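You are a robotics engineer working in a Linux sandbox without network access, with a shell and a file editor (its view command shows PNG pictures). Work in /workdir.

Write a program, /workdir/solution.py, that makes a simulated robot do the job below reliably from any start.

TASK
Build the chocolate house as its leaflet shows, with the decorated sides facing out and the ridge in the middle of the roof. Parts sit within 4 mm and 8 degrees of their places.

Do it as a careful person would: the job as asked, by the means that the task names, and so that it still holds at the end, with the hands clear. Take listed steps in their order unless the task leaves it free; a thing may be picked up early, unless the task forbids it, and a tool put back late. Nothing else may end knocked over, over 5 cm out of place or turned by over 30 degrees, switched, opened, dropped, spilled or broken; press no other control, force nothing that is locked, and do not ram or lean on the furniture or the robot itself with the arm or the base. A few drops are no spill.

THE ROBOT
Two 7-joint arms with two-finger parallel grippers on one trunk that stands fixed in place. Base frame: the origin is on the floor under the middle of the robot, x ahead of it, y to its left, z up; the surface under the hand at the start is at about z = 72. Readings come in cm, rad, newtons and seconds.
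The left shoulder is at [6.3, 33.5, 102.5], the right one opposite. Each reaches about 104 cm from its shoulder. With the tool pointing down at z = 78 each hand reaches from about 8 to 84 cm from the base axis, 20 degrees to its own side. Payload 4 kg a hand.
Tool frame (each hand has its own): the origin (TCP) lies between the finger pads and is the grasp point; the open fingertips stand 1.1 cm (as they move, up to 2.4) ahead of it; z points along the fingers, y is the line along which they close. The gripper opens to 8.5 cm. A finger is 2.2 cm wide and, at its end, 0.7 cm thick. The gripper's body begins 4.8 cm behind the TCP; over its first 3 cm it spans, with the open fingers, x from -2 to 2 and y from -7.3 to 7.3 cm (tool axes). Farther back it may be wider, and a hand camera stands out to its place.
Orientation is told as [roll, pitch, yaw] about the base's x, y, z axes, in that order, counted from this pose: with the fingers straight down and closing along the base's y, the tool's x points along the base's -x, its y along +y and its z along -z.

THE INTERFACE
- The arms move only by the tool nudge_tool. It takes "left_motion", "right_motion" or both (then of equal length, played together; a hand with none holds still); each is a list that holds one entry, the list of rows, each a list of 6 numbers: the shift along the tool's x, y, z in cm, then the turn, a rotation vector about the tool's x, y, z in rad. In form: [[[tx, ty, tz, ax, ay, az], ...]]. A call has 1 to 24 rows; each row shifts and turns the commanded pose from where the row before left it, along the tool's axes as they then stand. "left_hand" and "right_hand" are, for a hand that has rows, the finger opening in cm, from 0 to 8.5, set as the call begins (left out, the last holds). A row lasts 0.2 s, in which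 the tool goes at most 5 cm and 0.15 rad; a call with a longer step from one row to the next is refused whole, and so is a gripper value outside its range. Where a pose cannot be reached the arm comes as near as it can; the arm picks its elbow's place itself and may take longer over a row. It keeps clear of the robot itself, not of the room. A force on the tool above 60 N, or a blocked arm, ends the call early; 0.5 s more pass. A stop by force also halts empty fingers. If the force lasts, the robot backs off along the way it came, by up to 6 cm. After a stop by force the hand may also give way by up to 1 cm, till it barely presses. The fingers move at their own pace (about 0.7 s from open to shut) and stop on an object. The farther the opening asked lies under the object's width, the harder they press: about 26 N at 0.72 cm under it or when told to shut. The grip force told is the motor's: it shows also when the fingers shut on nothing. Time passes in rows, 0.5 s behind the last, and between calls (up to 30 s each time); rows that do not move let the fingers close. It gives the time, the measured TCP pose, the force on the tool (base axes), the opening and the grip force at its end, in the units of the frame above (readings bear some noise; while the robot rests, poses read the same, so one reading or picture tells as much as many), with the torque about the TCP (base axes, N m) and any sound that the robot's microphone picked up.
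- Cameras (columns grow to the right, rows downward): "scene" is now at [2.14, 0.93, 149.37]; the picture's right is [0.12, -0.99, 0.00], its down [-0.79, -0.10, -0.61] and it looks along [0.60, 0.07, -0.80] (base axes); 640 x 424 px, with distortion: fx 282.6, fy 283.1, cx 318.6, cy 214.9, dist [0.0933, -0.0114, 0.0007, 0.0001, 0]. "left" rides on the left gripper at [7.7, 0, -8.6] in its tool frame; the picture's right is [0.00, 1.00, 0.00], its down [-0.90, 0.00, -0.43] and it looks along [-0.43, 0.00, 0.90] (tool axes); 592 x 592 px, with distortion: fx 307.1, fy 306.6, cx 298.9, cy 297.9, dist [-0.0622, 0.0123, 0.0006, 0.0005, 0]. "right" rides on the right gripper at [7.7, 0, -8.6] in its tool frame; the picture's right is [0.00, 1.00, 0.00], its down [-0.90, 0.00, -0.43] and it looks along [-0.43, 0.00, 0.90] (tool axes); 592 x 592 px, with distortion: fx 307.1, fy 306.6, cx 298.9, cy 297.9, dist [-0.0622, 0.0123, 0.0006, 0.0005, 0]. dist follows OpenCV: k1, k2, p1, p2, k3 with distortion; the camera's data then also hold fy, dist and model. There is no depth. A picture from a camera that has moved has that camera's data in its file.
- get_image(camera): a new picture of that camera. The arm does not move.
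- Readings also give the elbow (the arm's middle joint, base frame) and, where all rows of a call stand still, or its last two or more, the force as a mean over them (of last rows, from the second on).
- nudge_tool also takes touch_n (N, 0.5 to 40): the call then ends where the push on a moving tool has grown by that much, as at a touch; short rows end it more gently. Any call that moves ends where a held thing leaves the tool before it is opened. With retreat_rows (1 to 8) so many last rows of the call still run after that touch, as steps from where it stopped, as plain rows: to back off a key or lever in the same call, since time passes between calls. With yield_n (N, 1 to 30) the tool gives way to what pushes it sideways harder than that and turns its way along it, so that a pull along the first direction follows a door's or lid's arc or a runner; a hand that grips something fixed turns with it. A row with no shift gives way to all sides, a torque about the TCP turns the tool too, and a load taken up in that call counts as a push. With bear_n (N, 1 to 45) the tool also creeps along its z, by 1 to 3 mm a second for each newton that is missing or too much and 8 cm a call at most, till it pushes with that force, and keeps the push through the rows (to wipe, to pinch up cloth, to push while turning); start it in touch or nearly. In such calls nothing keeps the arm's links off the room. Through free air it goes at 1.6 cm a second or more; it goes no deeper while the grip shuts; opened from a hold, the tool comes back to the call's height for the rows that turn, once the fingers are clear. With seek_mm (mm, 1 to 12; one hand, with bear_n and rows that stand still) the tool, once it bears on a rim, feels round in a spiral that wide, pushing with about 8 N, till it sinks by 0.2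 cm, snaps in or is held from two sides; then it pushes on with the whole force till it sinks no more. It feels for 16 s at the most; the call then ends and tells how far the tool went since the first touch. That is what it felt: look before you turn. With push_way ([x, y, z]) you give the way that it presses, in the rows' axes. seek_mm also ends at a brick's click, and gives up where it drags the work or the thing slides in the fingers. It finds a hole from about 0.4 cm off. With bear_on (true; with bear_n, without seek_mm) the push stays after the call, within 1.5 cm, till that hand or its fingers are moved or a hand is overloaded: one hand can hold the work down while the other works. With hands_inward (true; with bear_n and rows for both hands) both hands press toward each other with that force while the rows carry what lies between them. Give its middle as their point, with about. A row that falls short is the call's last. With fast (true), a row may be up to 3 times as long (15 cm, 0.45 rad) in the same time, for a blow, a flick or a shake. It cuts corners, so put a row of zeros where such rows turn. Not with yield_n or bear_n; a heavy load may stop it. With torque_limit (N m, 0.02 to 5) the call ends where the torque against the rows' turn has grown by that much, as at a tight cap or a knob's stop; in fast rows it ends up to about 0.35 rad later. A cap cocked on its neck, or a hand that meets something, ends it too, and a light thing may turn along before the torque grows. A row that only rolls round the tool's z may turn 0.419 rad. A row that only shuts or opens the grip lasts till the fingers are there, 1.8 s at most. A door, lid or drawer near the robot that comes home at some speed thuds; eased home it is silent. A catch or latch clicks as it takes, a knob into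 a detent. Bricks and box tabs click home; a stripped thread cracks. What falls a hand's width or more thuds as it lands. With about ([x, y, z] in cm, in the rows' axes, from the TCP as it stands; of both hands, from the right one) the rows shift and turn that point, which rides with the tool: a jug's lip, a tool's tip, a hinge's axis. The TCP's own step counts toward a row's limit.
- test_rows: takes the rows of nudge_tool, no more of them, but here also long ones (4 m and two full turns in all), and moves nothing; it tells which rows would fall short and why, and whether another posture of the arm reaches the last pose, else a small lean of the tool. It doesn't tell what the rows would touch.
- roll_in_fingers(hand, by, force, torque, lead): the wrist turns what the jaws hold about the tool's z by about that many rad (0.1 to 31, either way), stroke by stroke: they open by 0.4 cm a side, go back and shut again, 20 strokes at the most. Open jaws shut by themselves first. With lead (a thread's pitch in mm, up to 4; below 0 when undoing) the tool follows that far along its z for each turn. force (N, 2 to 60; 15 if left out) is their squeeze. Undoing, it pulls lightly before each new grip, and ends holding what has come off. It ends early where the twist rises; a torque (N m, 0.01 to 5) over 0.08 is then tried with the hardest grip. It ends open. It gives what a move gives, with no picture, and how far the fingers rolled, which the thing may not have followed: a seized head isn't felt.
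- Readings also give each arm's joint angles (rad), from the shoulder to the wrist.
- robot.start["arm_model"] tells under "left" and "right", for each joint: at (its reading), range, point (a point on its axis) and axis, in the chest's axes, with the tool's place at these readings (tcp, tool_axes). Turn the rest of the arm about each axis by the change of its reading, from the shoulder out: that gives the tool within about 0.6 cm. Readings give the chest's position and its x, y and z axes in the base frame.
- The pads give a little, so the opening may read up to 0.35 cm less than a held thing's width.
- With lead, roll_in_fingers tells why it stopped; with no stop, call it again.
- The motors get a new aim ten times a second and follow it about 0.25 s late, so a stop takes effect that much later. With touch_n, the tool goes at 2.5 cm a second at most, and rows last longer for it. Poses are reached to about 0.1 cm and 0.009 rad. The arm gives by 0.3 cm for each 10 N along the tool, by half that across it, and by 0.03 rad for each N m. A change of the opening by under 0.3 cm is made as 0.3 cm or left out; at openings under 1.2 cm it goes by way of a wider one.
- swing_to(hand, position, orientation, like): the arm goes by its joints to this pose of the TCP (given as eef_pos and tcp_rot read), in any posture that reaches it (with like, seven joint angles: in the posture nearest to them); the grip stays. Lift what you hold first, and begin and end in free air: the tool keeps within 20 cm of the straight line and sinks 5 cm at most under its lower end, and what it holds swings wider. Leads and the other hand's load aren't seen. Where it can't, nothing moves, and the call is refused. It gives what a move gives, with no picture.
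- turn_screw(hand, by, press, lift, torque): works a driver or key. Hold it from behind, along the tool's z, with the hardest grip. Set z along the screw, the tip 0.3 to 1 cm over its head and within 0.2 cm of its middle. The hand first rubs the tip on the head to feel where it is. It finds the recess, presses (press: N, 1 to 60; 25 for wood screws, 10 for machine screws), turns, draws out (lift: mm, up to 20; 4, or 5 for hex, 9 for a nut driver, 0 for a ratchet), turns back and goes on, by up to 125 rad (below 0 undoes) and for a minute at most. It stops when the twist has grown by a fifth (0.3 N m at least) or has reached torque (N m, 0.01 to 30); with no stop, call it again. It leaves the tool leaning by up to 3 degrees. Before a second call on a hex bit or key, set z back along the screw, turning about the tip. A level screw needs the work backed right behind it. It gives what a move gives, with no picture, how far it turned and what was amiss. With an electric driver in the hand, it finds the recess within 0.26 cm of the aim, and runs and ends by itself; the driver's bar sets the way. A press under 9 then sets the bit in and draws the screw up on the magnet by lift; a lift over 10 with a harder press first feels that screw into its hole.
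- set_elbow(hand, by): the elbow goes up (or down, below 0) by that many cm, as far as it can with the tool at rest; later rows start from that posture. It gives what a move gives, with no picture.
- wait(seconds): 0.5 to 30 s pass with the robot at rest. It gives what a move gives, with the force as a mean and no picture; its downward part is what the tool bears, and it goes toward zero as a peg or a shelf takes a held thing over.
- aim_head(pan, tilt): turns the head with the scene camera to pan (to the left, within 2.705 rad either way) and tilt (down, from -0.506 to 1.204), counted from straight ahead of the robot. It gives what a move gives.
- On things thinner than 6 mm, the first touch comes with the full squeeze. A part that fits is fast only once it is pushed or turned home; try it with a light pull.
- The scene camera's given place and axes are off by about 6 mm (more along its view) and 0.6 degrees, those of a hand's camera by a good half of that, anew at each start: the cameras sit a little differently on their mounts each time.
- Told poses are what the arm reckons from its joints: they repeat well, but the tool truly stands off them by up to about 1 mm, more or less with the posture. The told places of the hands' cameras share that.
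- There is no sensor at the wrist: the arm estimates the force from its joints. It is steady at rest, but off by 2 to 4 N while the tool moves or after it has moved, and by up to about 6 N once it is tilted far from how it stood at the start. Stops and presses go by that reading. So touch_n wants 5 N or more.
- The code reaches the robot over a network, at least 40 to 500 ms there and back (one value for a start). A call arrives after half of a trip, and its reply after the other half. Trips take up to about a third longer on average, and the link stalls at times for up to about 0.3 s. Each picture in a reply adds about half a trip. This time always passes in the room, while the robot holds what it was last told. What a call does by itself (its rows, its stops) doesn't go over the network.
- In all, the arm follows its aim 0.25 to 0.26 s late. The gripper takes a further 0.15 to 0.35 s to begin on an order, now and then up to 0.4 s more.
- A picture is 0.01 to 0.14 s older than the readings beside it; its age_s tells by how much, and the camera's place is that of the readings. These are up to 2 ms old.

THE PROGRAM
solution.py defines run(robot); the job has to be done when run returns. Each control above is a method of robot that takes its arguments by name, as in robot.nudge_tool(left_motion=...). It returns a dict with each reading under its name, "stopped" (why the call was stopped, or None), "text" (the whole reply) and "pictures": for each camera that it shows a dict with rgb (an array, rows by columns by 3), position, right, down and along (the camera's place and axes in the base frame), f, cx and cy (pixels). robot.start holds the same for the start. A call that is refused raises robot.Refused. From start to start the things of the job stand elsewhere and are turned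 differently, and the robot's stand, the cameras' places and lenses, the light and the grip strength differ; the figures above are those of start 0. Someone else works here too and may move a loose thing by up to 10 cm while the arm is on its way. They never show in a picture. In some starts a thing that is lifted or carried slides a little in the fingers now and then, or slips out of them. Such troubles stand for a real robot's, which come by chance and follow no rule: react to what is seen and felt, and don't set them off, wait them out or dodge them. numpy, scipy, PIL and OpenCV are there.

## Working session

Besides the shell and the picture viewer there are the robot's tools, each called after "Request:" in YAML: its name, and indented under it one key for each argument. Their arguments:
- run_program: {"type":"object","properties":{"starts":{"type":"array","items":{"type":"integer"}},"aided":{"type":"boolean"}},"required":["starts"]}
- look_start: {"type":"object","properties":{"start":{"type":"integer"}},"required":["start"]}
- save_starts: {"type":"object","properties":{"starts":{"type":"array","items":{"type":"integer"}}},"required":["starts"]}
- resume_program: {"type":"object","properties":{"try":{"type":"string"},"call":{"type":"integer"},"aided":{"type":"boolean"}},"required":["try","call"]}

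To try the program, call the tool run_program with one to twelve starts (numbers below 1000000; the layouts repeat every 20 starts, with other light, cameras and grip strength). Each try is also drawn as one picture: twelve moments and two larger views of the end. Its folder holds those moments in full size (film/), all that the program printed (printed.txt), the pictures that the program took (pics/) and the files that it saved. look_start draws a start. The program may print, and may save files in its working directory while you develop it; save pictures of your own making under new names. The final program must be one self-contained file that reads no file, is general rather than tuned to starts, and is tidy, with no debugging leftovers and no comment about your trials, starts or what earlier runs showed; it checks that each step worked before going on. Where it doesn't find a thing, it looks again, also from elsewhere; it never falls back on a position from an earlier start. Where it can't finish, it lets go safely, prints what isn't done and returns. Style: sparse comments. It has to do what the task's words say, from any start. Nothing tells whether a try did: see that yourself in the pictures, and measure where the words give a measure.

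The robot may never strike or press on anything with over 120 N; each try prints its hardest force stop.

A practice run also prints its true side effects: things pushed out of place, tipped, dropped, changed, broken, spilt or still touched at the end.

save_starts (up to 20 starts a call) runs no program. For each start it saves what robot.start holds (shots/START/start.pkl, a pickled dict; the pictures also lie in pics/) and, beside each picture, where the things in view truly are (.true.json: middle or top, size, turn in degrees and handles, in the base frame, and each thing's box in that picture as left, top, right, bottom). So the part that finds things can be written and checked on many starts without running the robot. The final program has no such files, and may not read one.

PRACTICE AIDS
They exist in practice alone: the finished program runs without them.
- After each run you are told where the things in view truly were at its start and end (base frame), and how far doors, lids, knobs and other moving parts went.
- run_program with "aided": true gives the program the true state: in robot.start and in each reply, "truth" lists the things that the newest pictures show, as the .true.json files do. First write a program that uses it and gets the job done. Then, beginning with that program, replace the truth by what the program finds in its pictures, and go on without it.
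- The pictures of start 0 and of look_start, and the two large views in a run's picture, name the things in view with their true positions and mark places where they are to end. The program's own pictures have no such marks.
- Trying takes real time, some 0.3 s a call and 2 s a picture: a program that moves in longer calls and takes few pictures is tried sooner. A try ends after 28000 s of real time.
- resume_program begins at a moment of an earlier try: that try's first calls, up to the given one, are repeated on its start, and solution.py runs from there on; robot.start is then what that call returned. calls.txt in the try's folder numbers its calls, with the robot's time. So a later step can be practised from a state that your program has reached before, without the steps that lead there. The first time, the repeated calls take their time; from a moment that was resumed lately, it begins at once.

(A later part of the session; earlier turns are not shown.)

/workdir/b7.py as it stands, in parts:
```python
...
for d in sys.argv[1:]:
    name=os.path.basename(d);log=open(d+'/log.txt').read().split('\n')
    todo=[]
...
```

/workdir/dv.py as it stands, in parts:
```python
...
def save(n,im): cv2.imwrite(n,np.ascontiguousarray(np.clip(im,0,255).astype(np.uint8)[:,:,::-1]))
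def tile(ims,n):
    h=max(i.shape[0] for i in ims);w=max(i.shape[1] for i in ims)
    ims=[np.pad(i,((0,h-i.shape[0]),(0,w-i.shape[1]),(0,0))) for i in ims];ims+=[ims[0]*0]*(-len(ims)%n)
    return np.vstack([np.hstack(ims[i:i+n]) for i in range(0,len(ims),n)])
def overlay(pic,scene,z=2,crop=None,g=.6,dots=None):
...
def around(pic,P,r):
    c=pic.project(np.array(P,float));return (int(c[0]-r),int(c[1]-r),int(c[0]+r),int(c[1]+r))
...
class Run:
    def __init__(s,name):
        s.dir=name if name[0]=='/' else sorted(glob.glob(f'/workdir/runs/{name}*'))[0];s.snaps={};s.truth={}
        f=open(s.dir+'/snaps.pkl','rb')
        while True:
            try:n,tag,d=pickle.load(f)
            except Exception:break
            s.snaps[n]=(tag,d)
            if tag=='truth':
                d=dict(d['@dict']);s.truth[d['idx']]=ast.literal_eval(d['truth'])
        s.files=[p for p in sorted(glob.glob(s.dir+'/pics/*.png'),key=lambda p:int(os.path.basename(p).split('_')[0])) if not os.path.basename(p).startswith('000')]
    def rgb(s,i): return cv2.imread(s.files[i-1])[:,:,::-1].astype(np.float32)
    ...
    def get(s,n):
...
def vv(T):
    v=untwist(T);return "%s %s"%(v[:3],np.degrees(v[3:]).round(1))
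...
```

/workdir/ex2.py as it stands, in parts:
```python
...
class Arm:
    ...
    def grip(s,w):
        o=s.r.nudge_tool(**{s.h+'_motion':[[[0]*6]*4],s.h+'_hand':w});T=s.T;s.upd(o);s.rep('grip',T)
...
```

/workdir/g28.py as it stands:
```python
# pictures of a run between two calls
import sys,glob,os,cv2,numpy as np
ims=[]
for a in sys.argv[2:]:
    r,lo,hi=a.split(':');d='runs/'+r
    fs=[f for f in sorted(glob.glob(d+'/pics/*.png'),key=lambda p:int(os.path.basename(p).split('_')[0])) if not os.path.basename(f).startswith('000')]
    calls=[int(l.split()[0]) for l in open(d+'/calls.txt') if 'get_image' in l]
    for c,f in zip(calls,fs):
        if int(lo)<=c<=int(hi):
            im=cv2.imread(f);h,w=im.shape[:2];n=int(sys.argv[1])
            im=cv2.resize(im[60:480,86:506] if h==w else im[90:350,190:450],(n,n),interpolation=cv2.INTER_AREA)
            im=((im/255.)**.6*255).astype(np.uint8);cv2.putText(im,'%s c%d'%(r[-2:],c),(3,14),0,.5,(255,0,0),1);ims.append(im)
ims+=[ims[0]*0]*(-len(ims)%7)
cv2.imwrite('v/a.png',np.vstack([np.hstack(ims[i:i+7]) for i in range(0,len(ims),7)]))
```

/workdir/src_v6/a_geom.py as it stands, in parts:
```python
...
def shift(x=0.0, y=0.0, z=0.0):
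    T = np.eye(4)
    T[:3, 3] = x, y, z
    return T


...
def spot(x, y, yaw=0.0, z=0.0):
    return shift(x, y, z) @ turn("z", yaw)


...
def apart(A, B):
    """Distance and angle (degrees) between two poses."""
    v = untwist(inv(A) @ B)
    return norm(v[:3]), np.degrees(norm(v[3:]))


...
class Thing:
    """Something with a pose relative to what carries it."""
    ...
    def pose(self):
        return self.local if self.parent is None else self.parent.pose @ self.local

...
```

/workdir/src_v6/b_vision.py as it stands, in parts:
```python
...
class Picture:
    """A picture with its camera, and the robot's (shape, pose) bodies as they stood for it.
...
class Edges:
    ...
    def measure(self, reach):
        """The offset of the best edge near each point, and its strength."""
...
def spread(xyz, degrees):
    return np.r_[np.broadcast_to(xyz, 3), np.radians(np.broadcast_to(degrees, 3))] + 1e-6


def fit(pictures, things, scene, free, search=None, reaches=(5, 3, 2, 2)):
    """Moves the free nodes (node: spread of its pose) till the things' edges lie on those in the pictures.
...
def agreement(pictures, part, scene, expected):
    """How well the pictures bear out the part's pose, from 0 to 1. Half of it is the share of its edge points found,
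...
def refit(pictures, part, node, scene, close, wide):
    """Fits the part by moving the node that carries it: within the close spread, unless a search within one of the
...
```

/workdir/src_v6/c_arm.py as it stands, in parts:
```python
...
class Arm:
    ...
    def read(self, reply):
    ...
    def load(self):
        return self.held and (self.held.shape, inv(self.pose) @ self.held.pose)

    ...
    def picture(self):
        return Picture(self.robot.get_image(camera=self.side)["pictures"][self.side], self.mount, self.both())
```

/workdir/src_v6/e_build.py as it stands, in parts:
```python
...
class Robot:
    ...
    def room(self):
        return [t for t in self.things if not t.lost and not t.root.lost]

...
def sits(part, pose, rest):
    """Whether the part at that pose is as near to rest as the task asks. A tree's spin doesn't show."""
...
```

Request:
run_program:
  starts: [104,125,146,167,188,209,230,251,272,293]
  aided: false

```text
start 104: the program ran to its end; ended at 1067 s after 448 calls; force stops 0; side effects: none; picture: runs/020_start104/film.png
truly, at the start (base frame, cm): chocolate house base middle [61.6, 3.1, 72.8], turned 4.0 degrees; chocolate gable middle [77.3, -16.7, 78.0], turned -90.0 degrees; chocolate gable middle [70.3, -16.7, 78.0], turned -90.0 degrees; chocolate wall middle [63.3, -16.6, 75.6], turned -90.0 degrees; chocolate wall middle [56.3, -16.6, 75.6], turned -90.0 degrees; chocolate door middle [51.8, 19.7, 75.3], turned -92.0 degrees; chocolate tree middle [44.7, 19.5, 76.4], turned -92.0 degrees; chocolate tree middle [41.3, 27.3, 76.4], turned -92.0 degrees; chocolate fence middle [52.1, 27.7, 74.7], turned -92.0 degrees; chocolate fence middle [46.9, 27.9, 74.7], turned -92.0 degrees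; chocolate roof slab middle [64.6, 24.2, 76.2], turned -92.0 degrees; chocolate roof slab middle [58.1, 24.4, 76.2], turned -92.0 degrees; chocolate ridge middle [42.5, 8.5, 74.2], turned -36.0 degrees; wall holder middle [66.8, -16.7, 72.8], turned -90.0 degrees; roof holder middle [53.4, 24.5, 72.8], turned -92.0 degrees; chocolate house leaflet middle [86.4, 25.7, 85.3], turned -85.0 degrees
truly, at the end (base frame, cm): chocolate house base middle [61.6, 3.1, 72.8], turned 4.0 degrees; chocolate gable middle [61.1, 9.7, 78.0], turned -176.0 degrees; chocolate gable middle [61.8, 0.4, 78.0], turned 4.0 degrees; chocolate wall middle [65.7, 5.3, 75.6], turned 94.0 degrees; chocolate wall middle [57.3, 4.7, 75.6], turned -86.0 degrees; chocolate tree middle [70.0, 1.0, 76.4], turned -176.0 degrees; chocolate tree middle [53.6, -0.1, 76.4], turned 95.0 degrees; chocolate fence middle [67.3, -3.5, 74.7], turned -176.0 degrees; chocolate fence middle [56.9, -4.2, 74.7], turned -176.0 degrees; chocolate roof slab middle [58.9, 4.9, 80.7], turned -86.0 degrees; chocolate roof slab middle [64.1, 5.2, 80.7], turned 94.0 degrees; chocolate ridge middle [61.5, 5.1, 84.8], turned 4.0 degrees; wide stock bag middle [52.0, 61.0, 76.0], turned 86.0 degrees; roof holder middle [53.3, 24.5, 72.8], turned -91.0 degrees

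start 125: the program ran to its end; ended at 967 s after 450 calls; force stops 0; side effects: none; picture: runs/020_start125/film.png
truly, at the start (base frame, cm): chocolate house base middle [58.9, 0.8, 72.8], turned -87.0 degrees; chocolate gable middle [66.2, -20.6, 78.0], turned -83.0 degrees; chocolate gable middle [59.2, -21.4, 78.0], turned -83.0 degrees; chocolate wall middle [52.3, -22.3, 75.6], turned -83.0 degrees; chocolate wall middle [45.3, -23.1, 75.6], turned -83.0 degrees; chocolate door middle [56.3, 23.1, 75.3], turned -70.0 degrees; chocolate tree middle [49.8, 20.3, 76.4], turned -70.0 degrees; chocolate tree middle [43.7, 26.3, 76.4], turned -70.0 degrees; chocolate fence middle [53.6, 30.6, 74.7], turned -70.0 degrees; chocolate fence middle [48.7, 28.9, 74.7], turned -70.0 degrees; chocolate roof slab middle [66.6, 32.0, 76.2], turned -70.0 degrees; chocolate roof slab middle [60.5, 29.7, 76.2], turned -70.0 degrees; chocolate ridge middle [43.7, 5.5, 74.2], turned 15.0 degrees; wall holder middle [55.8, -21.9, 72.8], turned -83.0 degrees; roof holder middle [56.0, 28.1, 72.8], turned -70.0 degrees; wide stock bag middle [52.0, 61.0, 76.0], turned 86.0 degrees
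truly, at the end (base frame, cm): chocolate house base middle [58.9, 0.8, 72.8], turned -87.0 degrees; chocolate gable middle [65.6, 1.3, 78.0], turned 93.0 degrees; chocolate gable middle [56.1, 0.7, 78.0], turned -87.0 degrees; chocolate wall middle [61.1, -3.3, 75.6], turned 3.0 degrees; chocolate door middle [55.0, 0.6, 75.3], turned -87.0 degrees; chocolate tree middle [56.7, -7.5, 76.4], turned -87.0 degrees; chocolate tree middle [55.8, 8.8, 76.4], turned 3.0 degrees; chocolate fence middle [51.7, 5.6, 74.7], turned -87.0 degrees; chocolate fence middle [52.2, -4.7, 74.7], turned -87.0 degrees; chocolate roof slab middle [60.8, 3.6, 80.7], turned 3.0 degrees; chocolate roof slab middle [61.1, -1.6, 80.7], turned 3.0 degrees; chocolate ridge middle [60.8, 1.0, 84.8], turned -87.0 degrees; wide stock bag middle [52.0, 61.0, 76.0], turned 86.0 degrees; roof holder middle [56.0, 28.1, 72.8], turned -70.0 degrees

start 146: the program ran to its end; ended at 766 s after 364 calls; force stops 0; side effects: none; picture: runs/020_start146/film.png
truly, at the start (base frame, cm): chocolate house base middle [57.4, 2.6, 72.8], turned -100.0 degrees; chocolate gable middle [65.9, -22.3, 78.0], turned -90.0 degrees; chocolate gable middle [58.9, -22.3, 78.0], turned -90.0 degrees; chocolate wall middle [51.9, -22.2, 75.6], turned -90.0 degrees; chocolate wall middle [44.9, -22.2, 75.6], turned -90.0 degrees; chocolate door middle [48.0, 21.3, 75.3], turned -89.0 degrees; chocolate tree middle [40.9, 20.8, 76.4], turned -89.0 degrees; chocolate tree middle [37.1, 28.4, 76.4], turned -89.0 degrees; chocolate fence middle [47.8, 29.3, 74.7], turned -89.0 degrees; chocolate fence middle [42.6, 29.2, 74.7], turned -89.0 degrees; chocolate roof slab middle [60.5, 26.4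, 76.2], turned -89.0 degrees; chocolate roof slab middle [54.0, 26.3, 76.2], turned -89.0 degrees; chocolate ridge middle [39.8, -1.2, 74.2], turned 176.0 degrees; roof holder middle [49.3, 26.2, 72.8], turned -89.0 degrees; wall holder middle [55.4, -22.2, 72.8], turned -90.0 degrees; chocolate house leaflet middle [81.0, 26.9, 85.3], turned -93.0 degrees
truly, at the end (base frame, cm): chocolate house base middle [57.4, 2.6, 72.8], turned -100.0 degrees; chocolate gable middle [64.0, 1.4, 78.0], turned 80.0 degrees; chocolate gable middle [54.7, 3.1, 78.0], turned -100.0 degrees; chocolate wall middle [58.6, -1.9, 75.6], turned -11.0 degrees; chocolate door middle [53.6, 3.3, 75.3], turned -100.0 degrees; chocolate tree middle [53.4, -5.0, 76.4], turned -101.0 degrees; chocolate tree middle [56.3, 11.1, 76.4], turned -11.0 degrees; chocolate fence middle [49.7, -1.3, 74.7], turned 79.0 degrees; chocolate fence middle [51.5, 8.9, 74.7], turned 80.0 degrees; chocolate roof slab middle [58.9, -0.3, 80.7], turned -10.0 degrees; chocolate roof slab middle [59.7, 4.8, 80.7], turned 170.0 degrees; chocolate ridge middle [59.4, 2.2, 84.8], turned -100.0 degrees; wide stock bag middle [47.0, 61.0, 76.0], turned 86.0 degrees; roof holder middle [49.3, 26.2, 72.8], turned -89.0 degrees; green tea sachet middle [45.5, 76.9, 72.3], turned 111.0 degrees; wall holder middle [55.5, -22.2, 72.8], turned -90.0 degrees

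start 167: the program ran to its end; ended at 978 s after 385 calls; force stops 0; side effects: none; picture: runs/020_start167/film.png
truly, at the start (base frame, cm): chocolate house base middle [50.7, -5.7, 72.8], turned -93.0 degrees; chocolate gable middle [60.2, -37.5, 78.0], turned -109.0 degrees; chocolate gable middle [53.5, -35.3, 78.0], turned -109.0 degrees; chocolate wall middle [46.9, -33.1, 75.6], turned -109.0 degrees; chocolate wall middle [40.3, -30.8, 75.6], turned -109.0 degrees; chocolate door middle [46.1, 13.2, 75.3], turned -84.0 degrees; chocolate tree middle [39.1, 12.1, 76.4], turned -84.0 degrees; chocolate tree middle [34.6, 19.3, 76.4], turned -84.0 degrees; chocolate fence middle [45.3, 21.1, 74.7], turned -84.0 degrees; chocolate fence middle [40.1, 20.6, 74.7], turned -84.0 degrees; chocolate roof slab middle [58.2, 19.2, 76.2], turned -84.0 degrees; chocolate roof slab middle [51.8, 18.5, 76.2], turned -84.0 degrees; chocolate ridge middle [33.4, -14.0, 74.2], turned -16.0 degrees; roof holder middle [47.0, 18.1, 72.8], turned -84.0 degrees; chocolate house leaflet middle [78.5, 16.8, 85.3], turned -96.0 degrees; wall holder middle [50.2, -34.2, 72.8], turned -109.0 degrees
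truly, at the end (base frame, cm): chocolate house base middle [50.7, -5.7, 72.8], turned -93.0 degrees; chocolate gable middle [48.0, -5.6, 78.0], turned -93.0 degrees; chocolate gable middle [57.3, -6.1, 78.0], turned 87.0 degrees; chocolate wall middle [52.4, -10.0, 75.6], turned -3.0 degrees; chocolate door middle [46.8, -5.6, 75.3], turned -93.0 degrees; chocolate tree middle [47.6, -13.8, 76.4], turned 177.0 degrees; chocolate tree middle [48.5, 2.6, 76.4], turned -3.0 degrees; chocolate fence middle [44.1, -0.2, 74.7], turned 87.0 degrees; chocolate fence middle [43.4, -10.5, 74.7], turned -93.0 degrees; chocolate roof slab middle [52.6, -8.4, 80.7], turned -3.0 degrees; chocolate roof slab middle [52.8, -3.3, 80.7], turned 177.0 degrees; chocolate ridge middle [52.8, -5.9, 84.8], turned 87.0 degrees; wide stock bag middle [42.0, 51.0, 76.0], turned 86.0 degrees; wall holder middle [50.2, -34.2, 72.8], turned -108.0 degrees; green tea sachet middle [40.5, 66.9, 72.3], turned 111.0 degrees; tub lid middle [37.0, 75.5, 77.4], turned 127.0 degrees

start 188: the program ran to its end; ended at 1029 s after 407 calls; force stops 0; side effects: none; picture: runs/020_start188/film.png
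truly, at the start (base frame, cm): chocolate house base middle [58.2, -4.4, 72.8], turned -90.0 degrees; chocolate gable middle [68.3, -30.6, 78.0], turned -99.0 degrees; chocolate gable middle [61.4, -29.5, 78.0], turned -99.0 degrees; chocolate wall middle [54.5, -28.5, 75.6], turned -99.0 degrees; chocolate wall middle [47.5, -27.5, 75.6], turned -99.0 degrees; chocolate door middle [52.7, 20.4, 75.3], turned -84.0 degrees; chocolate tree middle [45.7, 19.3, 76.4], turned -84.0 degrees; chocolate tree middle [41.2, 26.6, 76.4], turned -84.0 degrees; chocolate fence middle [51.9, 28.4, 74.7], turned -84.0 degrees; chocolate fence middle [46.7, 27.8, 74.7], turned -84.0 degrees; chocolate roof slab middle [64.8, 26.5, 76.2], turned -84.0 degrees; chocolate roof slab middle [58.3, 25.8, 76.2], turned -84.0 degrees; chocolate ridge middle [40.9, 8.3, 74.2], turned -168.0 degrees; wall holder middle [57.9, -29.0, 72.8], turned -99.0 degrees; roof holder middle [53.6, 25.3, 72.8], turned -84.0 degrees; chocolate house leaflet middle [84.9, 25.4, 85.3], turned -93.0 degrees
truly, at the end (base frame, cm): chocolate house base middle [58.3, -4.3, 72.8], turned -90.0 degrees; chocolate gable middle [55.6, -4.4, 78.0], turned -89.0 degrees; chocolate door middle [54.4, -4.3, 75.3], turned -90.0 degrees; chocolate tree middle [55.7, -12.5, 76.4], turned 91.0 degrees; chocolate tree middle [55.6, 3.9, 76.4], turned 0.0 degrees; chocolate fence middle [51.3, 0.8, 74.7], turned 90.0 degrees; chocolate fence middle [51.4, -9.6, 74.7], turned 90.0 degrees; chocolate roof slab middle [60.3, -6.9, 80.7], turned 0.0 degrees; chocolate roof slab middle [60.1, -1.8, 80.7], turned -180.0 degrees; chocolate ridge middle [60.3, -4.4, 84.8], turned 90.0 degrees; wide stock bag middle [52.0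, 56.0, 76.0], turned 86.0 degrees; roof holder middle [53.7, 25.3, 72.8], turned -84.0 degrees; wall holder middle [58.0, -29.0, 72.8], turned -98.0 degrees; green tea sachet middle [50.6, 71.9, 72.3], turned 111.0 degrees; tub lid middle [47.1, 80.5, 77.4], turned 127.0 degrees

start 209: the program ran to its end; ended at 828 s after 384 calls; force stops 0; side effects: none; picture: runs/020_start209/film.png
truly, at the start (base frame, cm): chocolate house base middle [46.1, 6.9, 72.8], turned 86.0 degrees; chocolate gable middle [52.3, -14.2, 78.0], turned -62.0 degrees; chocolate gable middle [46.1, -17.5, 78.0], turned -62.0 degrees; chocolate wall middle [39.9, -20.8, 75.6], turned -62.0 degrees; chocolate wall middle [33.7, -24.1, 75.6], turned -62.0 degrees; chocolate door middle [40.6, 27.6, 75.3], turned -85.0 degrees; chocolate tree middle [33.6, 26.5, 76.4], turned -85.0 degrees; chocolate tree middle [29.2, 33.9, 76.4], turned -85.0 degrees; chocolate fence middle [39.9, 35.6, 74.7], turned -85.0 degrees; chocolate fence middle [34.7, 35.1, 74.7], turned -85.0 degrees; chocolate roof slab middle [52.8, 33.6, 76.2], turned -85.0 degrees; chocolate roof slab middle [46.3, 32.9, 76.2], turned -85.0 degrees; chocolate ridge middle [27.8, 6.4, 74.2], turned -31.0 degrees; wall holder middle [43.0, -19.2, 72.8], turned -62.0 degrees; roof holder middle [41.6, 32.5, 72.8], turned -85.0 degrees; chocolate house leaflet middle [71.8, 30.0, 85.3], turned -83.0 degrees
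truly, at the end (base frame, cm): chocolate house base middle [46.1, 6.8, 72.8], turned 86.0 degrees; chocolate gable middle [39.4, 7.3, 78.0], turned -94.0 degrees; chocolate gable middle [48.8, 6.7, 78.0], turned 86.0 degrees; chocolate wall middle [43.8, 2.8, 75.6], turned -4.0 degrees; chocolate tree middle [48.1, -1.5, 76.4], turned 176.0 degrees; chocolate tree middle [49.3, 14.8, 76.4], turned -4.0 degrees; chocolate fence middle [52.7, 1.2, 74.7], turned -94.0 degrees; chocolate fence middle [53.3, 11.6, 74.7], turned -94.0 degrees; chocolate roof slab middle [43.9, 4.4, 80.7], turned -4.0 degrees; chocolate roof slab middle [44.2, 9.6, 80.7], turned 176.0 degrees; chocolate ridge middle [44.2, 7.0, 84.8], turned 86.0 degrees; wide stock bag middle [37.0, 66.0, 76.0], turned 86.0 degrees; roof holder middle [41.6, 32.5, 72.8], turned -85.0 degrees; wall holder middle [43.0, -19.2, 72.8], turned -62.0 degrees

start 230: the program ran to its end; ended at 824 s after 394 calls; force stops 0; side effects: none; picture: runs/020_start230/film.png
truly, at the start (base frame, cm): chocolate house base middle [58.9, 9.2, 72.8], turned -105.0 degrees; chocolate gable middle [63.9, -15.0, 78.0], turned -96.0 degrees; chocolate gable middle [57.0, -14.2, 78.0], turned -96.0 degrees; chocolate wall middle [50.0, -13.5, 75.6], turned -96.0 degrees; chocolate wall middle [43.0, -12.7, 75.6], turned -96.0 degrees; chocolate door middle [54.7, 27.5, 75.3], turned -89.0 degrees; chocolate tree middle [47.6, 27.0, 76.4], turned -89.0 degrees; chocolate tree middle [43.7, 34.6, 76.4], turned -89.0 degrees; chocolate fence middle [54.5, 35.5, 74.7], turned -89.0 degrees; chocolate fence middle [49.3, 35.4, 74.7], turned -89.0 degrees; chocolate roof slab middle [67.2,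 32.6, 76.2], turned -89.0 degrees; chocolate roof slab middle [60.7, 32.5, 76.2], turned -89.0 degrees; chocolate ridge middle [41.6, 14.5, 74.2], turned -16.0 degrees; wall holder middle [53.5, -13.9, 72.8], turned -96.0 degrees; roof holder middle [56.0, 32.4, 72.8], turned -89.0 degrees; wide stock bag middle [52.0, 66.0, 76.0], turned 86.0 degrees
truly, at the end (base frame, cm): chocolate house base middle [58.9, 9.2, 72.8], turned -105.0 degrees; chocolate gable middle [56.3, 9.9, 78.0], turned -105.0 degrees; chocolate gable middle [65.4, 7.5, 78.0], turned 75.0 degrees; chocolate wall middle [61.9, 12.8, 75.6], turned 165.0 degrees; chocolate door middle [55.2, 10.2, 75.3], turned -105.0 degrees; chocolate tree middle [54.3, 1.9, 76.4], turned -15.0 degrees; chocolate tree middle [58.5, 17.9, 76.4], turned -15.0 degrees; chocolate fence middle [53.5, 16.0, 74.7], turned -105.0 degrees; chocolate fence middle [50.9, 6.0, 74.7], turned -105.0 degrees; chocolate roof slab middle [60.2, 6.2, 80.7], turned -15.0 degrees; chocolate roof slab middle [61.5, 11.2, 80.7], turned 165.0 degrees; chocolate ridge middle [60.8, 8.7, 84.8], turned 75.0 degrees; wide stock bag middle [52.0, 66.0, 76.0], turned 86.0 degrees; roof holder middle [56.0, 32.4, 72.8], turned -89.0 degrees

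start 251: the program ran to its end; ended at 792 s after 379 calls; force stops 0; side effects: none; picture: runs/020_start251/film.png
truly, at the start (base frame, cm): chocolate house base middle [46.9, 7.8, 72.8], turned -102.0 degrees; chocolate gable middle [51.8, -18.2, 78.0], turned -87.0 degrees; chocolate gable middle [44.8, -18.6, 78.0], turned -87.0 degrees; chocolate wall middle [37.8, -18.9, 75.6], turned -87.0 degrees; chocolate wall middle [30.8, -19.2, 75.6], turned -87.0 degrees; chocolate door middle [41.8, 28.6, 75.3], turned -85.0 degrees; chocolate tree middle [34.8, 27.6, 76.4], turned -85.0 degrees; chocolate tree middle [30.5, 35.0, 76.4], turned -85.0 degrees; chocolate fence middle [41.2, 36.6, 74.7], turned -85.0 degrees; chocolate fence middle [36.0, 36.2, 74.7], turned -85.0 degrees; chocolate roof slab middle [54.0, 34.4, 76.2], turned -85.0 degrees; chocolate roof slab middle [47.6, 33.9, 76.2], turned -85.0 degrees; chocolate ridge middle [27.0, 13.9, 74.2], turned -172.0 degrees; wall holder middle [41.3, -18.7, 72.8], turned -87.0 degrees; wide stock bag middle [37.0, 66.0, 76.0], turned 86.0 degrees; chocolate house leaflet middle [72.7, 31.2, 85.3], turned -81.0 degrees
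truly, at the end (base frame, cm): chocolate house base middle [46.9, 7.8, 72.8], turned -103.0 degrees; chocolate gable middle [44.2, 8.4, 78.0], turned -103.0 degrees; chocolate gable middle [53.4, 6.4, 78.0], turned 77.0 degrees; chocolate wall middle [47.9, 3.3, 75.6], turned -12.0 degrees; chocolate door middle [43.2, 8.7, 75.3], turned -103.0 degrees; chocolate tree middle [46.2, 16.4, 76.4], turned -12.0 degrees; chocolate tree middle [42.6, 0.4, 76.4], turned 167.0 degrees; chocolate fence middle [41.3, 14.4, 74.7], turned 78.0 degrees; chocolate fence middle [39.0, 4.2, 74.7], turned 78.0 degrees; chocolate roof slab middle [49.4, 9.9, 80.7], turned 167.0 degrees; chocolate roof slab middle [48.2, 4.9, 80.7], turned -13.0 degrees; chocolate ridge middle [48.9, 7.4, 84.8], turned -103.0 degrees; wide stock bag middle [37.0, 66.0, 76.0], turned 86.0 degrees; roof holder middle [42.8, 33.5, 72.8], turned -85.0 degrees; wall holder middle [41.3, -18.7, 72.8], turned -87.0 degrees

start 272: the program ran to its end; ended at 609 s after 268 calls; force stops 0; side effects: none; picture: runs/020_start272/film.png
truly, at the start (base frame, cm): chocolate house base middle [60.2, 3.8, 72.8], turned -103.0 degrees; chocolate gable middle [65.1, -18.4, 78.0], turned -77.0 degrees; chocolate gable middle [58.2, -20.0, 78.0], turned -77.0 degrees; chocolate wall middle [51.4, -21.6, 75.6], turned -77.0 degrees; chocolate wall middle [44.6, -23.2, 75.6], turned -77.0 degrees; chocolate door middle [53.1, 23.6, 75.3], turned -83.0 degrees; chocolate tree middle [46.1, 22.2, 76.4], turned -83.0 degrees; chocolate tree middle [41.4, 29.4, 76.4], turned -83.0 degrees; chocolate fence middle [52.1, 31.5, 74.7], turned -83.0 degrees; chocolate fence middle [46.9,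 30.8, 74.7], turned -83.0 degrees; chocolate roof slab middle [65.0, 29.9, 76.2], turned -83.0 degrees; chocolate roof slab middle [58.6, 29.1, 76.2], turned -83.0 degrees; chocolate ridge middle [43.7, 4.3, 74.2], turned 7.0 degrees; roof holder middle [53.9, 28.5, 72.8], turned -83.0 degrees; wall holder middle [54.8, -20.8, 72.8], turned -77.0 degrees; chocolate house leaflet middle [87.1, 26.1, 85.3], turned -88.0 degrees
truly, at the end (base frame, cm): chocolate house base middle [60.1, 3.8, 72.8], turned -103.0 degrees; chocolate gable middle [65.8, -18.2, 78.0], turned -77.0 degrees; chocolate gable middle [57.5, 4.4, 78.0], turned -103.0 degrees; chocolate wall middle [63.0, 7.5, 75.6], turned 167.0 degrees; chocolate wall middle [61.1, -0.8, 75.6], turned -13.0 degrees; chocolate door middle [53.1, 23.6, 75.3], turned -83.0 degrees; chocolate tree middle [46.1, 22.2, 76.4], turned -83.0 degrees; chocolate tree middle [41.4, 29.4, 76.4], turned -83.0 degrees; chocolate fence middle [52.1, 31.5, 74.7], turned -83.0 degrees; chocolate fence middle [46.9, 30.8, 74.7], turned -83.0 degrees; chocolate roof slab middle [65.0, 29.9, 76.2], turned -83.0 degrees; chocolate roof slab middle [58.6, 29.1, 76.2], turned -83.0 degrees; chocolate ridge middle [43.7, 4.3, 74.2], turned 7.0 degrees; wide stock bag middle [52.0, 61.0, 76.0], turned 86.0 degrees; roof holder middle [53.9, 28.5, 72.8], turned -83.0 degrees
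Not finished: the right hand touched something. Not in place: gable, door, roof slab, roof slab, ridge, tree, tree, fence, fence.

start 293: the program ran to its end; ended at 928 s after 388 calls; force stops 0; side effects: none; picture: runs/020_start293/film.png
truly, at the start (base frame, cm): chocolate house base middle [51.5, -3.0, 72.8], turned -89.0 degrees; chocolate gable middle [67.3, -34.9, 78.0], turned -107.0 degrees; chocolate gable middle [60.6, -32.9, 78.0], turned -107.0 degrees; chocolate wall middle [53.9, -30.9, 75.6], turned -107.0 degrees; chocolate wall middle [47.2, -28.9, 75.6], turned -107.0 degrees; chocolate door middle [49.2, 15.7, 75.3], turned -76.0 degrees; chocolate tree middle [42.4, 13.6, 76.4], turned -76.0 degrees; chocolate tree middle [36.9, 20.1, 76.4], turned -76.0 degrees; chocolate fence middle [47.2, 23.5, 74.7], turned -76.0 degrees; chocolate fence middle [42.2, 22.2, 74.7], turned -76.0 degrees; chocolate roof slab middle [60.3, 23.5, 76.2], turned -76.0 degrees; chocolate roof slab middle [54.0, 21.9, 76.2], turned -76.0 degrees; chocolate ridge middle [38.0, -0.4, 74.2], turned 176.0 degrees; roof holder middle [49.4, 20.7, 72.8], turned -76.0 degrees; chocolate house leaflet middle [77.1, 19.9, 85.3], turned -89.0 degrees; wall holder middle [57.3, -31.9, 72.8], turned -107.0 degrees
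truly, at the end (base frame, cm): chocolate house base middle [51.5, -3.0, 72.8], turned -89.0 degrees; chocolate gable middle [48.8, -3.1, 78.0], turned -89.0 degrees; chocolate wall middle [53.6, -7.2, 75.6], turned 1.0 degrees; chocolate door middle [47.6, -3.1, 75.3], turned -89.0 degrees; chocolate tree middle [49.0, -11.3, 76.4], turned 1.0 degrees; chocolate tree middle [48.8, 5.2, 76.4], turned 1.0 degrees; chocolate fence middle [44.5, 2.1, 74.7], turned -89.0 degrees; chocolate fence middle [44.7, -8.3, 74.7], turned -89.0 degrees; chocolate roof slab middle [53.6, -5.6, 80.7], turned 1.0 degrees; chocolate roof slab middle [53.5, -0.4, 80.7], turned -179.0 degrees; chocolate ridge middle [53.5, -3.0, 84.8], turned 91.0 degrees; wide stock bag middle [47.0, 51.0, 76.0], turned 86.0 degrees; green tea sachet middle [45.5, 66.9, 72.3], turned 111.0 degrees; tub lid middle [42.0, 75.5, 77.4], turned 127.0 degrees; wall holder middle [57.2, -31.9, 72.8], turned -107.0 degrees; food tub middle [42.0, 75.5, 74.6], turned 127.0 degrees
```

```bash
cd /workdir && cp solution.py final_v6.py; awk '$1>=104 && $1<=160 {printf "%s %s %s; ", $1,$2,substr($4,1,3)}' runs/020_start272/calls.txt; echo; python3 g28.py 210 020_start272:105:165; ls runs/020_start272/pics | grep json | sed -n 40p; cat runs/020_start272/pics/$(ls runs/020_start272/pics | grep json | sed -n 40p) | tr -d ' \n' | cut -c1-400
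```

```text
104 219.0 get; 105 221.4 nud; 106 222.7 nud; 107 224.5 nud; 108 226.2 wai; 109 227.1 nud; 110 228.1 nud; 111 232.2 nud; 112 233.2 nud; 113 238.9 nud; 114 239.8 nud; 115 240.9 aim; 116 241.1 get; 117 254.2 nud; 118 254.3 get; 119 261.3 nud; 120 261.5 get; 121 271.1 nud; 122 271.3 get; 123 288.9 nud; 124 294.4 nud; 125 296.9 nud; 126 297.2 get; 127 298.7 nud; 128 301.0 nud; 129 301.2 get; 130 303.9 nud; 131 306.2 nud; 132 307.5 nud; 133 308.7 aim; 134 308.9 get; 135 312.4 nud; 136 317.9 nud; 137 323.2 nud; 138 327.2 nud; 139 327.6 get; 140 327.9 get; 141 330.4 nud; 142 332.3 nud; 143 332.5 get; 144 332.8 get; 145 335.7 nud; 146 337.6 nud; 147 339.5 nud; 148 341.4 nud; 149 343.2 nud; 150 346.6 nud; 151 350.6 nud; 152 350.8 get; 153 351.1 get; 154 355.2 nud; 155 355.4 get; 156 355.7 get; 157 358.4 nud; 158 360.6 nud; 159 360.7 get; 160 361.1 get; 
127_right.json
{"position":[56.35,-12.38,103.35],"right":[0.9715,0.2368,0.0028],"down":[0.2116,-0.8737,0.438],"along":[0.1062,-0.4249,-0.899],"f":307.1,"cx":298.9,"cy":297.9,"fy":306.6,"dist":[-0.0622,0.0123,0.0006,0.0005,0],"model":"radial","age_s":0.027}
```

View /workdir/v/a.png

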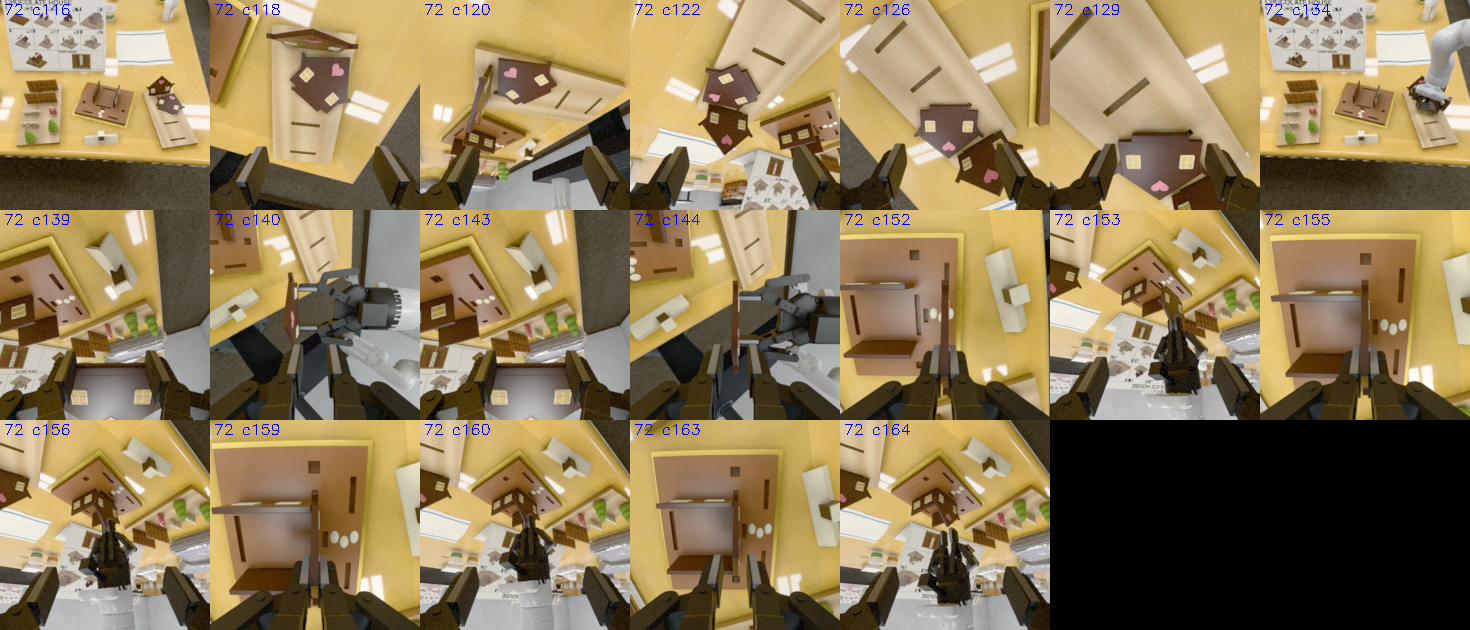

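```bash
cd /workdir && awk '$1>=164 && $1<=205 {printf "%s %s %s; ", $1,$2,substr($4,1,3)}' runs/020_start272/calls.txt; echo; python3 g28.py 210 020_start272:165:268
```

```text
164 366.9 get; 165 370.2 nud; 166 373.1 nud; 167 375.4 nud; 168 378.1 nud; 169 383.7 nud; 170 388.6 nud; 171 388.8 get; 172 390.5 nud; 173 393.9 nud; 174 395.4 nud; 175 396.9 nud; 176 398.1 nud; 177 399.5 get; 178 401.0 nud; 179 404.4 nud; 180 405.9 nud; 181 406.9 nud; 182 412.3 nud; 183 413.6 nud; 184 417.3 nud; 185 418.5 aim; 186 418.6 get; 187 423.2 nud; 188 430.3 nud; 189 430.5 get; 190 431.9 nud; 191 435.2 nud; 192 436.4 nud; 193 437.9 nud; 194 439.1 nud; 195 440.6 get; 196 442.0 nud; 197 445.2 nud; 198 446.7 nud; 199 448.2 nud; 200 449.3 nud; 201 450.6 get; 202 452.3 nud; 203 455.7 nud; 204 457.2 nud; 205 458.4 nud; 
```

View /workdir/v/a.png

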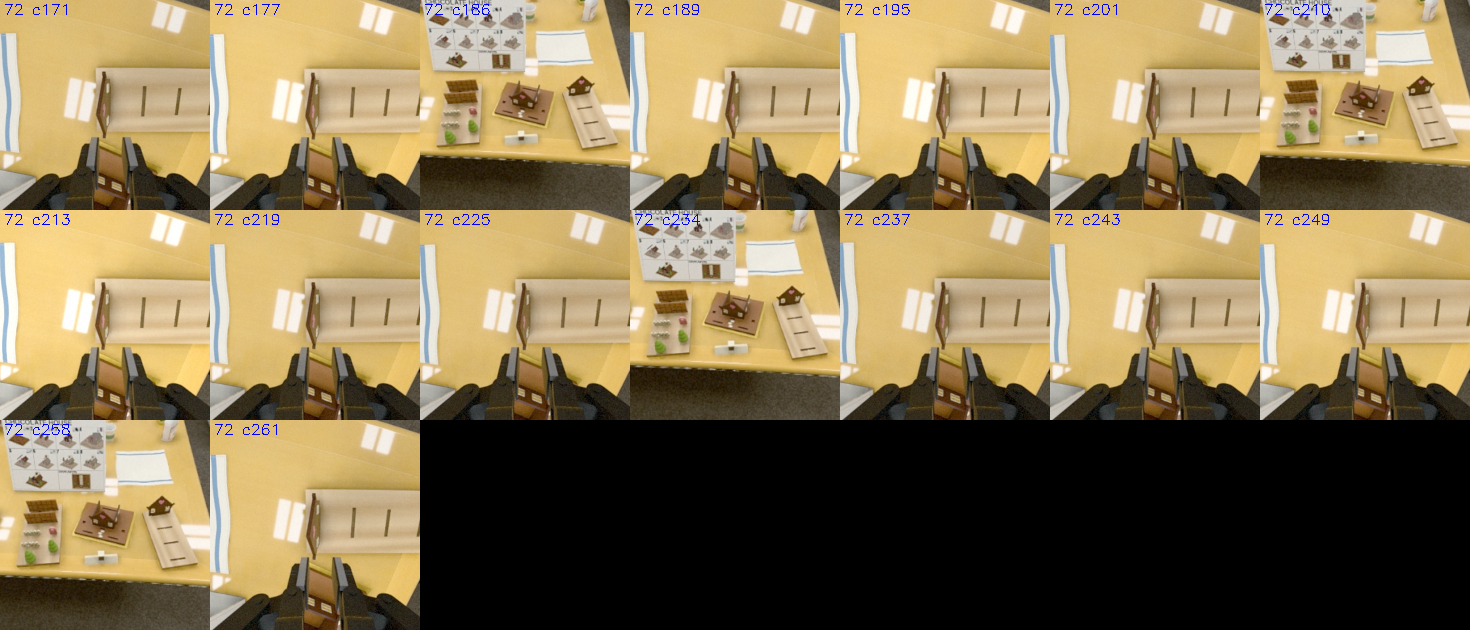

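```bash
cd /workdir && cat > g29.py <<'E'
from dv import *
d='runs/020_start272'
fs=[f for f in sorted(glob.glob(d+'/pics/*.png'),key=lambda p:int(os.path.basename(p).split('_')[0])) if not os.path.basename(f).startswith('000')]
calls=[int(l.split()[0]) for l in open(d+'/calls.txt') if 'get_image' in l];ims=[]
for c in (101,104,120,171,261):
    if c not in calls: c=max(x for x in calls if x<c)
    f=fs[calls.index(c)];j=json.load(open(f[:-4]+'.json'));j['rgb']=cv2.imread(f)[:,:,::-1];p=Picture(j)
    h=Thing('wall holder',spot(54.8,-20.8,-77,73.6));g=Thing('gable',spot(0,10.5),h)
    fit([p],[h],[h,g],{h:spread(.5,1)},[h]);l=g.local
    if c>104: ims.append(overlay(p,[h,g],2,around(p,g.middle,90)))
    a0=agreement([p],g,[h,g],0)
    a=refit([p],g,g,[h,g],spread(0.06,1),[spread(0.25,3),spread(0.5,8)])
    print(c,'holder',h.middle,'agree %.2f -> %.2f'%(a0,a),vv(inv(l)@g.local))
save('v/a.png',tile(ims,3))
E
OMP_NUM_THREADS=1 python3 g29.py
```

```text
101 holder [ 55.19 -21.    72.72] agree 0.81 -> 0.78 [-0.   -0.05 -0.02] [-0.5  0.3 -0.1]
104 holder [ 55.21 -20.95  72.76] agree 0.56 -> 0.80 [ 0.08 -0.    0.08] [ 0.5 -0.5 -0.3]
120 holder [ 54.51 -20.76  72.83] agree 0.28 -> 0.70 [0.09 0.06 0.65] [-8.9  3.6  0. ]
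171 holder [ 54.52 -20.7   72.71] agree 0.31 -> 0.77 [-0.01  0.11  0.08] [-8.6  0.1  0.1]
261 holder [ 54.51 -20.7   72.69] agree 0.30 -> 0.72 [-0.03  0.13  0.31] [-8.2  1.9 -0.2]
```

View /workdir/v/a.png

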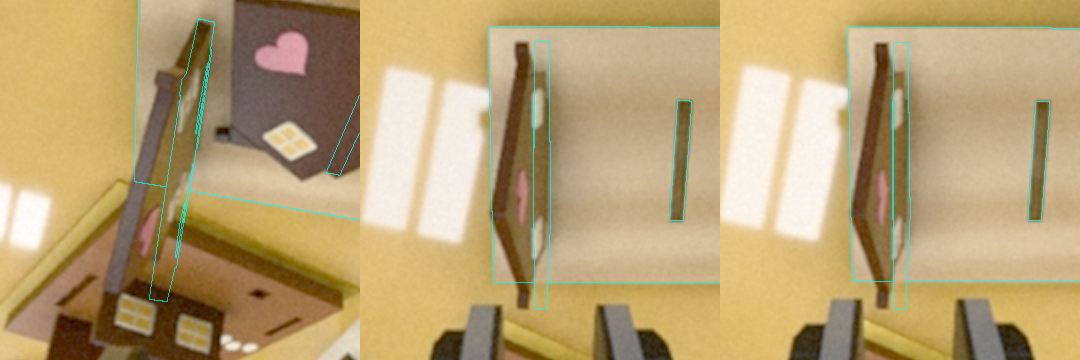

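```bash
cd /workdir && cat > t20.py <<'E'
from dv import *
import sys
n=0
for d in sorted(glob.glob('runs/01[0-7]*')):
    if not os.path.exists(d+'/snaps.pkl'): continue
    r=Run(os.path.basename(d));ev={};n+=open(d+'/log.txt').read().count('slipped')
    for i in sorted(r.truth):
        B=[t for t in r.truth[i] if t['name'].endswith('base')]
        if B: b=np.array(B[0]['centre'])
        for t in r.truth[i]:
            nm=t['name'].replace('chocolate ','')
            z0={'wall':75.6,'gable':78,'door':75.3,'fence':74.7,'roof slab':76.2,'tree':76.4}.get(nm)
            if z0 and abs(t['centre'][2]-z0)<.15 and 3<=t['tilt']<15:
                k=(nm,'house' if norm((t['centre']-b)[:2])<10 else 'holder');ev.setdefault(k,[]).append((i,t['tilt']))
    o=['%s/%s pics %d-%d of %d n%d tilt<=%d last %d'%(*k,v[0][0],v[-1][0],max(r.truth),len(v),max(x[1] for x in v),v[-1][1]) for k,v in ev.items() if len(v)>3]
    if o: print(d[5:],'; '.join(o))
print('drops',n)
E
OMP_NUM_THREADS=1 python3 t20.py
```

```text
015_start47 tree/holder pics 116-127 of 127 n12 tilt<=10 last 10
015_start49 gable/holder pics 57-73 of 73 n17 tilt<=9 last 9
015_start52 tree/holder pics 116-138 of 174 n13 tilt<=10 last 10; fence/holder pics 116-164 of 174 n49 tilt<=9 last 9
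015_start53 fence/holder pics 106-155 of 181 n50 tilt<=9 last 9
017_start56 gable/holder pics 48-53 of 190 n6 tilt<=9 last 9
017_start58 roof slab/holder pics 65-70 of 162 n6 tilt<=7 last 7
drops 61
```

```bash
cd /workdir && cat > b8.py <<'E'
from dv import *
import sys
for d in sys.argv[1:]:
    r=Run(os.path.basename(d));out=[];N=0;mx=np.zeros(3)
    for n,(tag,_) in sorted(r.snaps.items()):
        if tag!='take':continue
        k=r.get(n);b,plan=k['b'],k['plan'];part=plan.part;b.outset=None
        if part.loose or plan.meeting:continue
        m=next((j for j in range(n+1,n+30) if j in r.snaps and r.snaps[j][0] in('fit','take','choose')),None)
        if m is None or r.snaps[m][0]!='fit':continue
        P=r.get(m)['pictures']
        try:b.measure(P,part.root,.6)
        except Trouble as e:out.append('#%d %s'%(n,e));continue
        l=part.local;rest=part.pose;a=refit(P,part,part,b.room(),spread(0.06,1),[spread(0.25,3),spread(0.5,8)]);pose=part.pose;part.local=l;N+=1
        dd,deg=apart(pose@shift(*part.shape.centre),rest@shift(*part.shape.centre))
        tr=[t['tilt'] for t in r.truth.get(P[0].idx,[]) if t['name'].endswith(part.name) and norm(t['centre']-part.middle)<2]
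        if a<.5 or dd>.25 or deg>3.5 or (tr and tr[0]>2):out.append('#%d %s a%.2f d%.2f %.0fdeg true%s%s'%(n,part.name[:2],a,dd,deg,tr,'' if a>.35 and sits(part,pose,rest) else ' ALARM'))
    print(d[-2:],N,'; '.join(out),flush=True)
E
export OMP_NUM_THREADS=1 OPENBLAS_NUM_THREADS=1; ls -d runs/01[4578]* | xargs -P2 -n1 python3 b8.py 2>&1 | awk 'NF>2{print} {n+=$2} END{print "picks",n}'
```

```text
36 11 #652 fe a0.66 d0.15 5deg true[0]
37 11 #697 fe a0.43 d0.01 1deg true[0]; #755 fe a0.70 d0.14 7deg true[0] ALARM
38 11 #721 fe a0.72 d0.14 4deg true[0]
39 11 #840 fe a0.71 d0.13 4deg true[0]
40 11 #807 fe a0.58 d0.43 3deg true[0] ALARM
42 11 #328 do a0.74 d0.12 5deg true[0]; #717 fe a0.43 d0.01 0deg true[0]; #763 fe a0.32 d0.04 1deg true[0] ALARM
43 11 #706 fe a0.63 d0.14 5deg true[0]; #752 fe a0.63 d0.15 6deg true[0]
44 11 #361 do a0.76 d0.14 5deg true[0]; #726 fe a0.41 d0.02 1deg true[0]; #778 fe a0.42 d0.03 1deg true[0]
45 11 #670 fe a0.61 d0.19 4deg true[0]; #722 fe a0.63 d0.13 5deg true[0]
46 12 #1116 fe a0.66 d0.12 5deg true[0]; #1226 fe a0.80 d0.17 5deg true[0]
50 11 #1311 fe a0.64 d0.14 4deg true[0]
51 11 #412 do a0.72 d0.12 6deg true[0] ALARM; #1641 fe a0.64 d0.41 14deg true[0] ALARM; #1697 fe a0.57 d0.19 6deg true[0] ALARM
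52 12 #834 tr a0.79 d0.55 10deg true[10] ALARM; #1020 fe a0.65 d0.42 3deg true[9] ALARM
53 11 #1040 fe a0.53 d0.23 9deg true[9] ALARM
54 12 #794 fe a0.62 d0.17 5deg true[0]; #916 fe a0.34 d0.03 0deg true[0] ALARM
57 10 #867 fe a0.63 d0.17 5deg true[0]
56 11 #1105 fe a0.54 d0.44 2deg true[0] ALARM
59 12 #402 ga a0.78 d0.27 3deg true[0]; #1065 fe a0.69 d0.21 5deg true[0]
58 11 #778 fe a0.40 d0.03 1deg true[0]
61 11 #917 fe a0.62 d0.17 5deg true[0]; #969 fe a0.57 d0.38 13deg true[0] ALARM
60 11 #538 ro a0.78 d0.29 1deg true[0]
64 11 #616 fe a0.49 d0.01 0deg true[]
65 11 #567 fe a0.47 d0.19 2deg true[]
66 11 #631 fe a0.49 d0.02 0deg true[]; #672 fe a0.41 d0.04 1deg true[]
69 11 #727 fe a0.60 d0.13 6deg true[]; #769 fe a0.50 d0.28 7deg true[] ALARM
68 11 #163 ga a0.63 d0.49 3deg true[] ALARM; #498 ro a0.60 d0.60 1deg true[] ALARM; #633 tr a0.74 d0.12 4deg true[]; #685 fe a0.71 d0.20 5deg true[]
70 11 #599 fe a0.66 d0.12 5deg true[]
71 12 #818 fe a0.66 d0.56 13deg true[] ALARM
72 11 #722 fe a0.39 d0.03 0deg true[]
73 11 #462 tr a0.64 d0.21 4deg true[]
picks 394
```

```bash
cd /workdir && python3 - <<'E'
s=open('b8.py').read()
i=s.index("        if a<.5 or");j=s.index("    print(d[-2:]")
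s=s[:i]+"""        y=(inv(rest@plan.grip.pose)@pose@plan.grip.pose)[1,3]
        if abs(y)>.25 or (tr and tr[0]>2):out.append('#%d %s a%.2f y%.2f true%s'%(n,part.name[:2],a,y,tr))
"""+s[j:]
open('b8.py','w').write(s)
E
export OMP_NUM_THREADS=1 OPENBLAS_NUM_THREADS=1; ls -d runs/01[4578]* | xargs -P2 -n1 python3 b8.py 2>&1 | awk 'NF>2{print} {n+=$2} END{print "picks",n}'
```

```text
52 12 #834 tr a0.79 y-0.12 true[10]; #1020 fe a0.65 y0.04 true[9]
53 11 #1040 fe a0.53 y0.05 true[9]
picks 394
```

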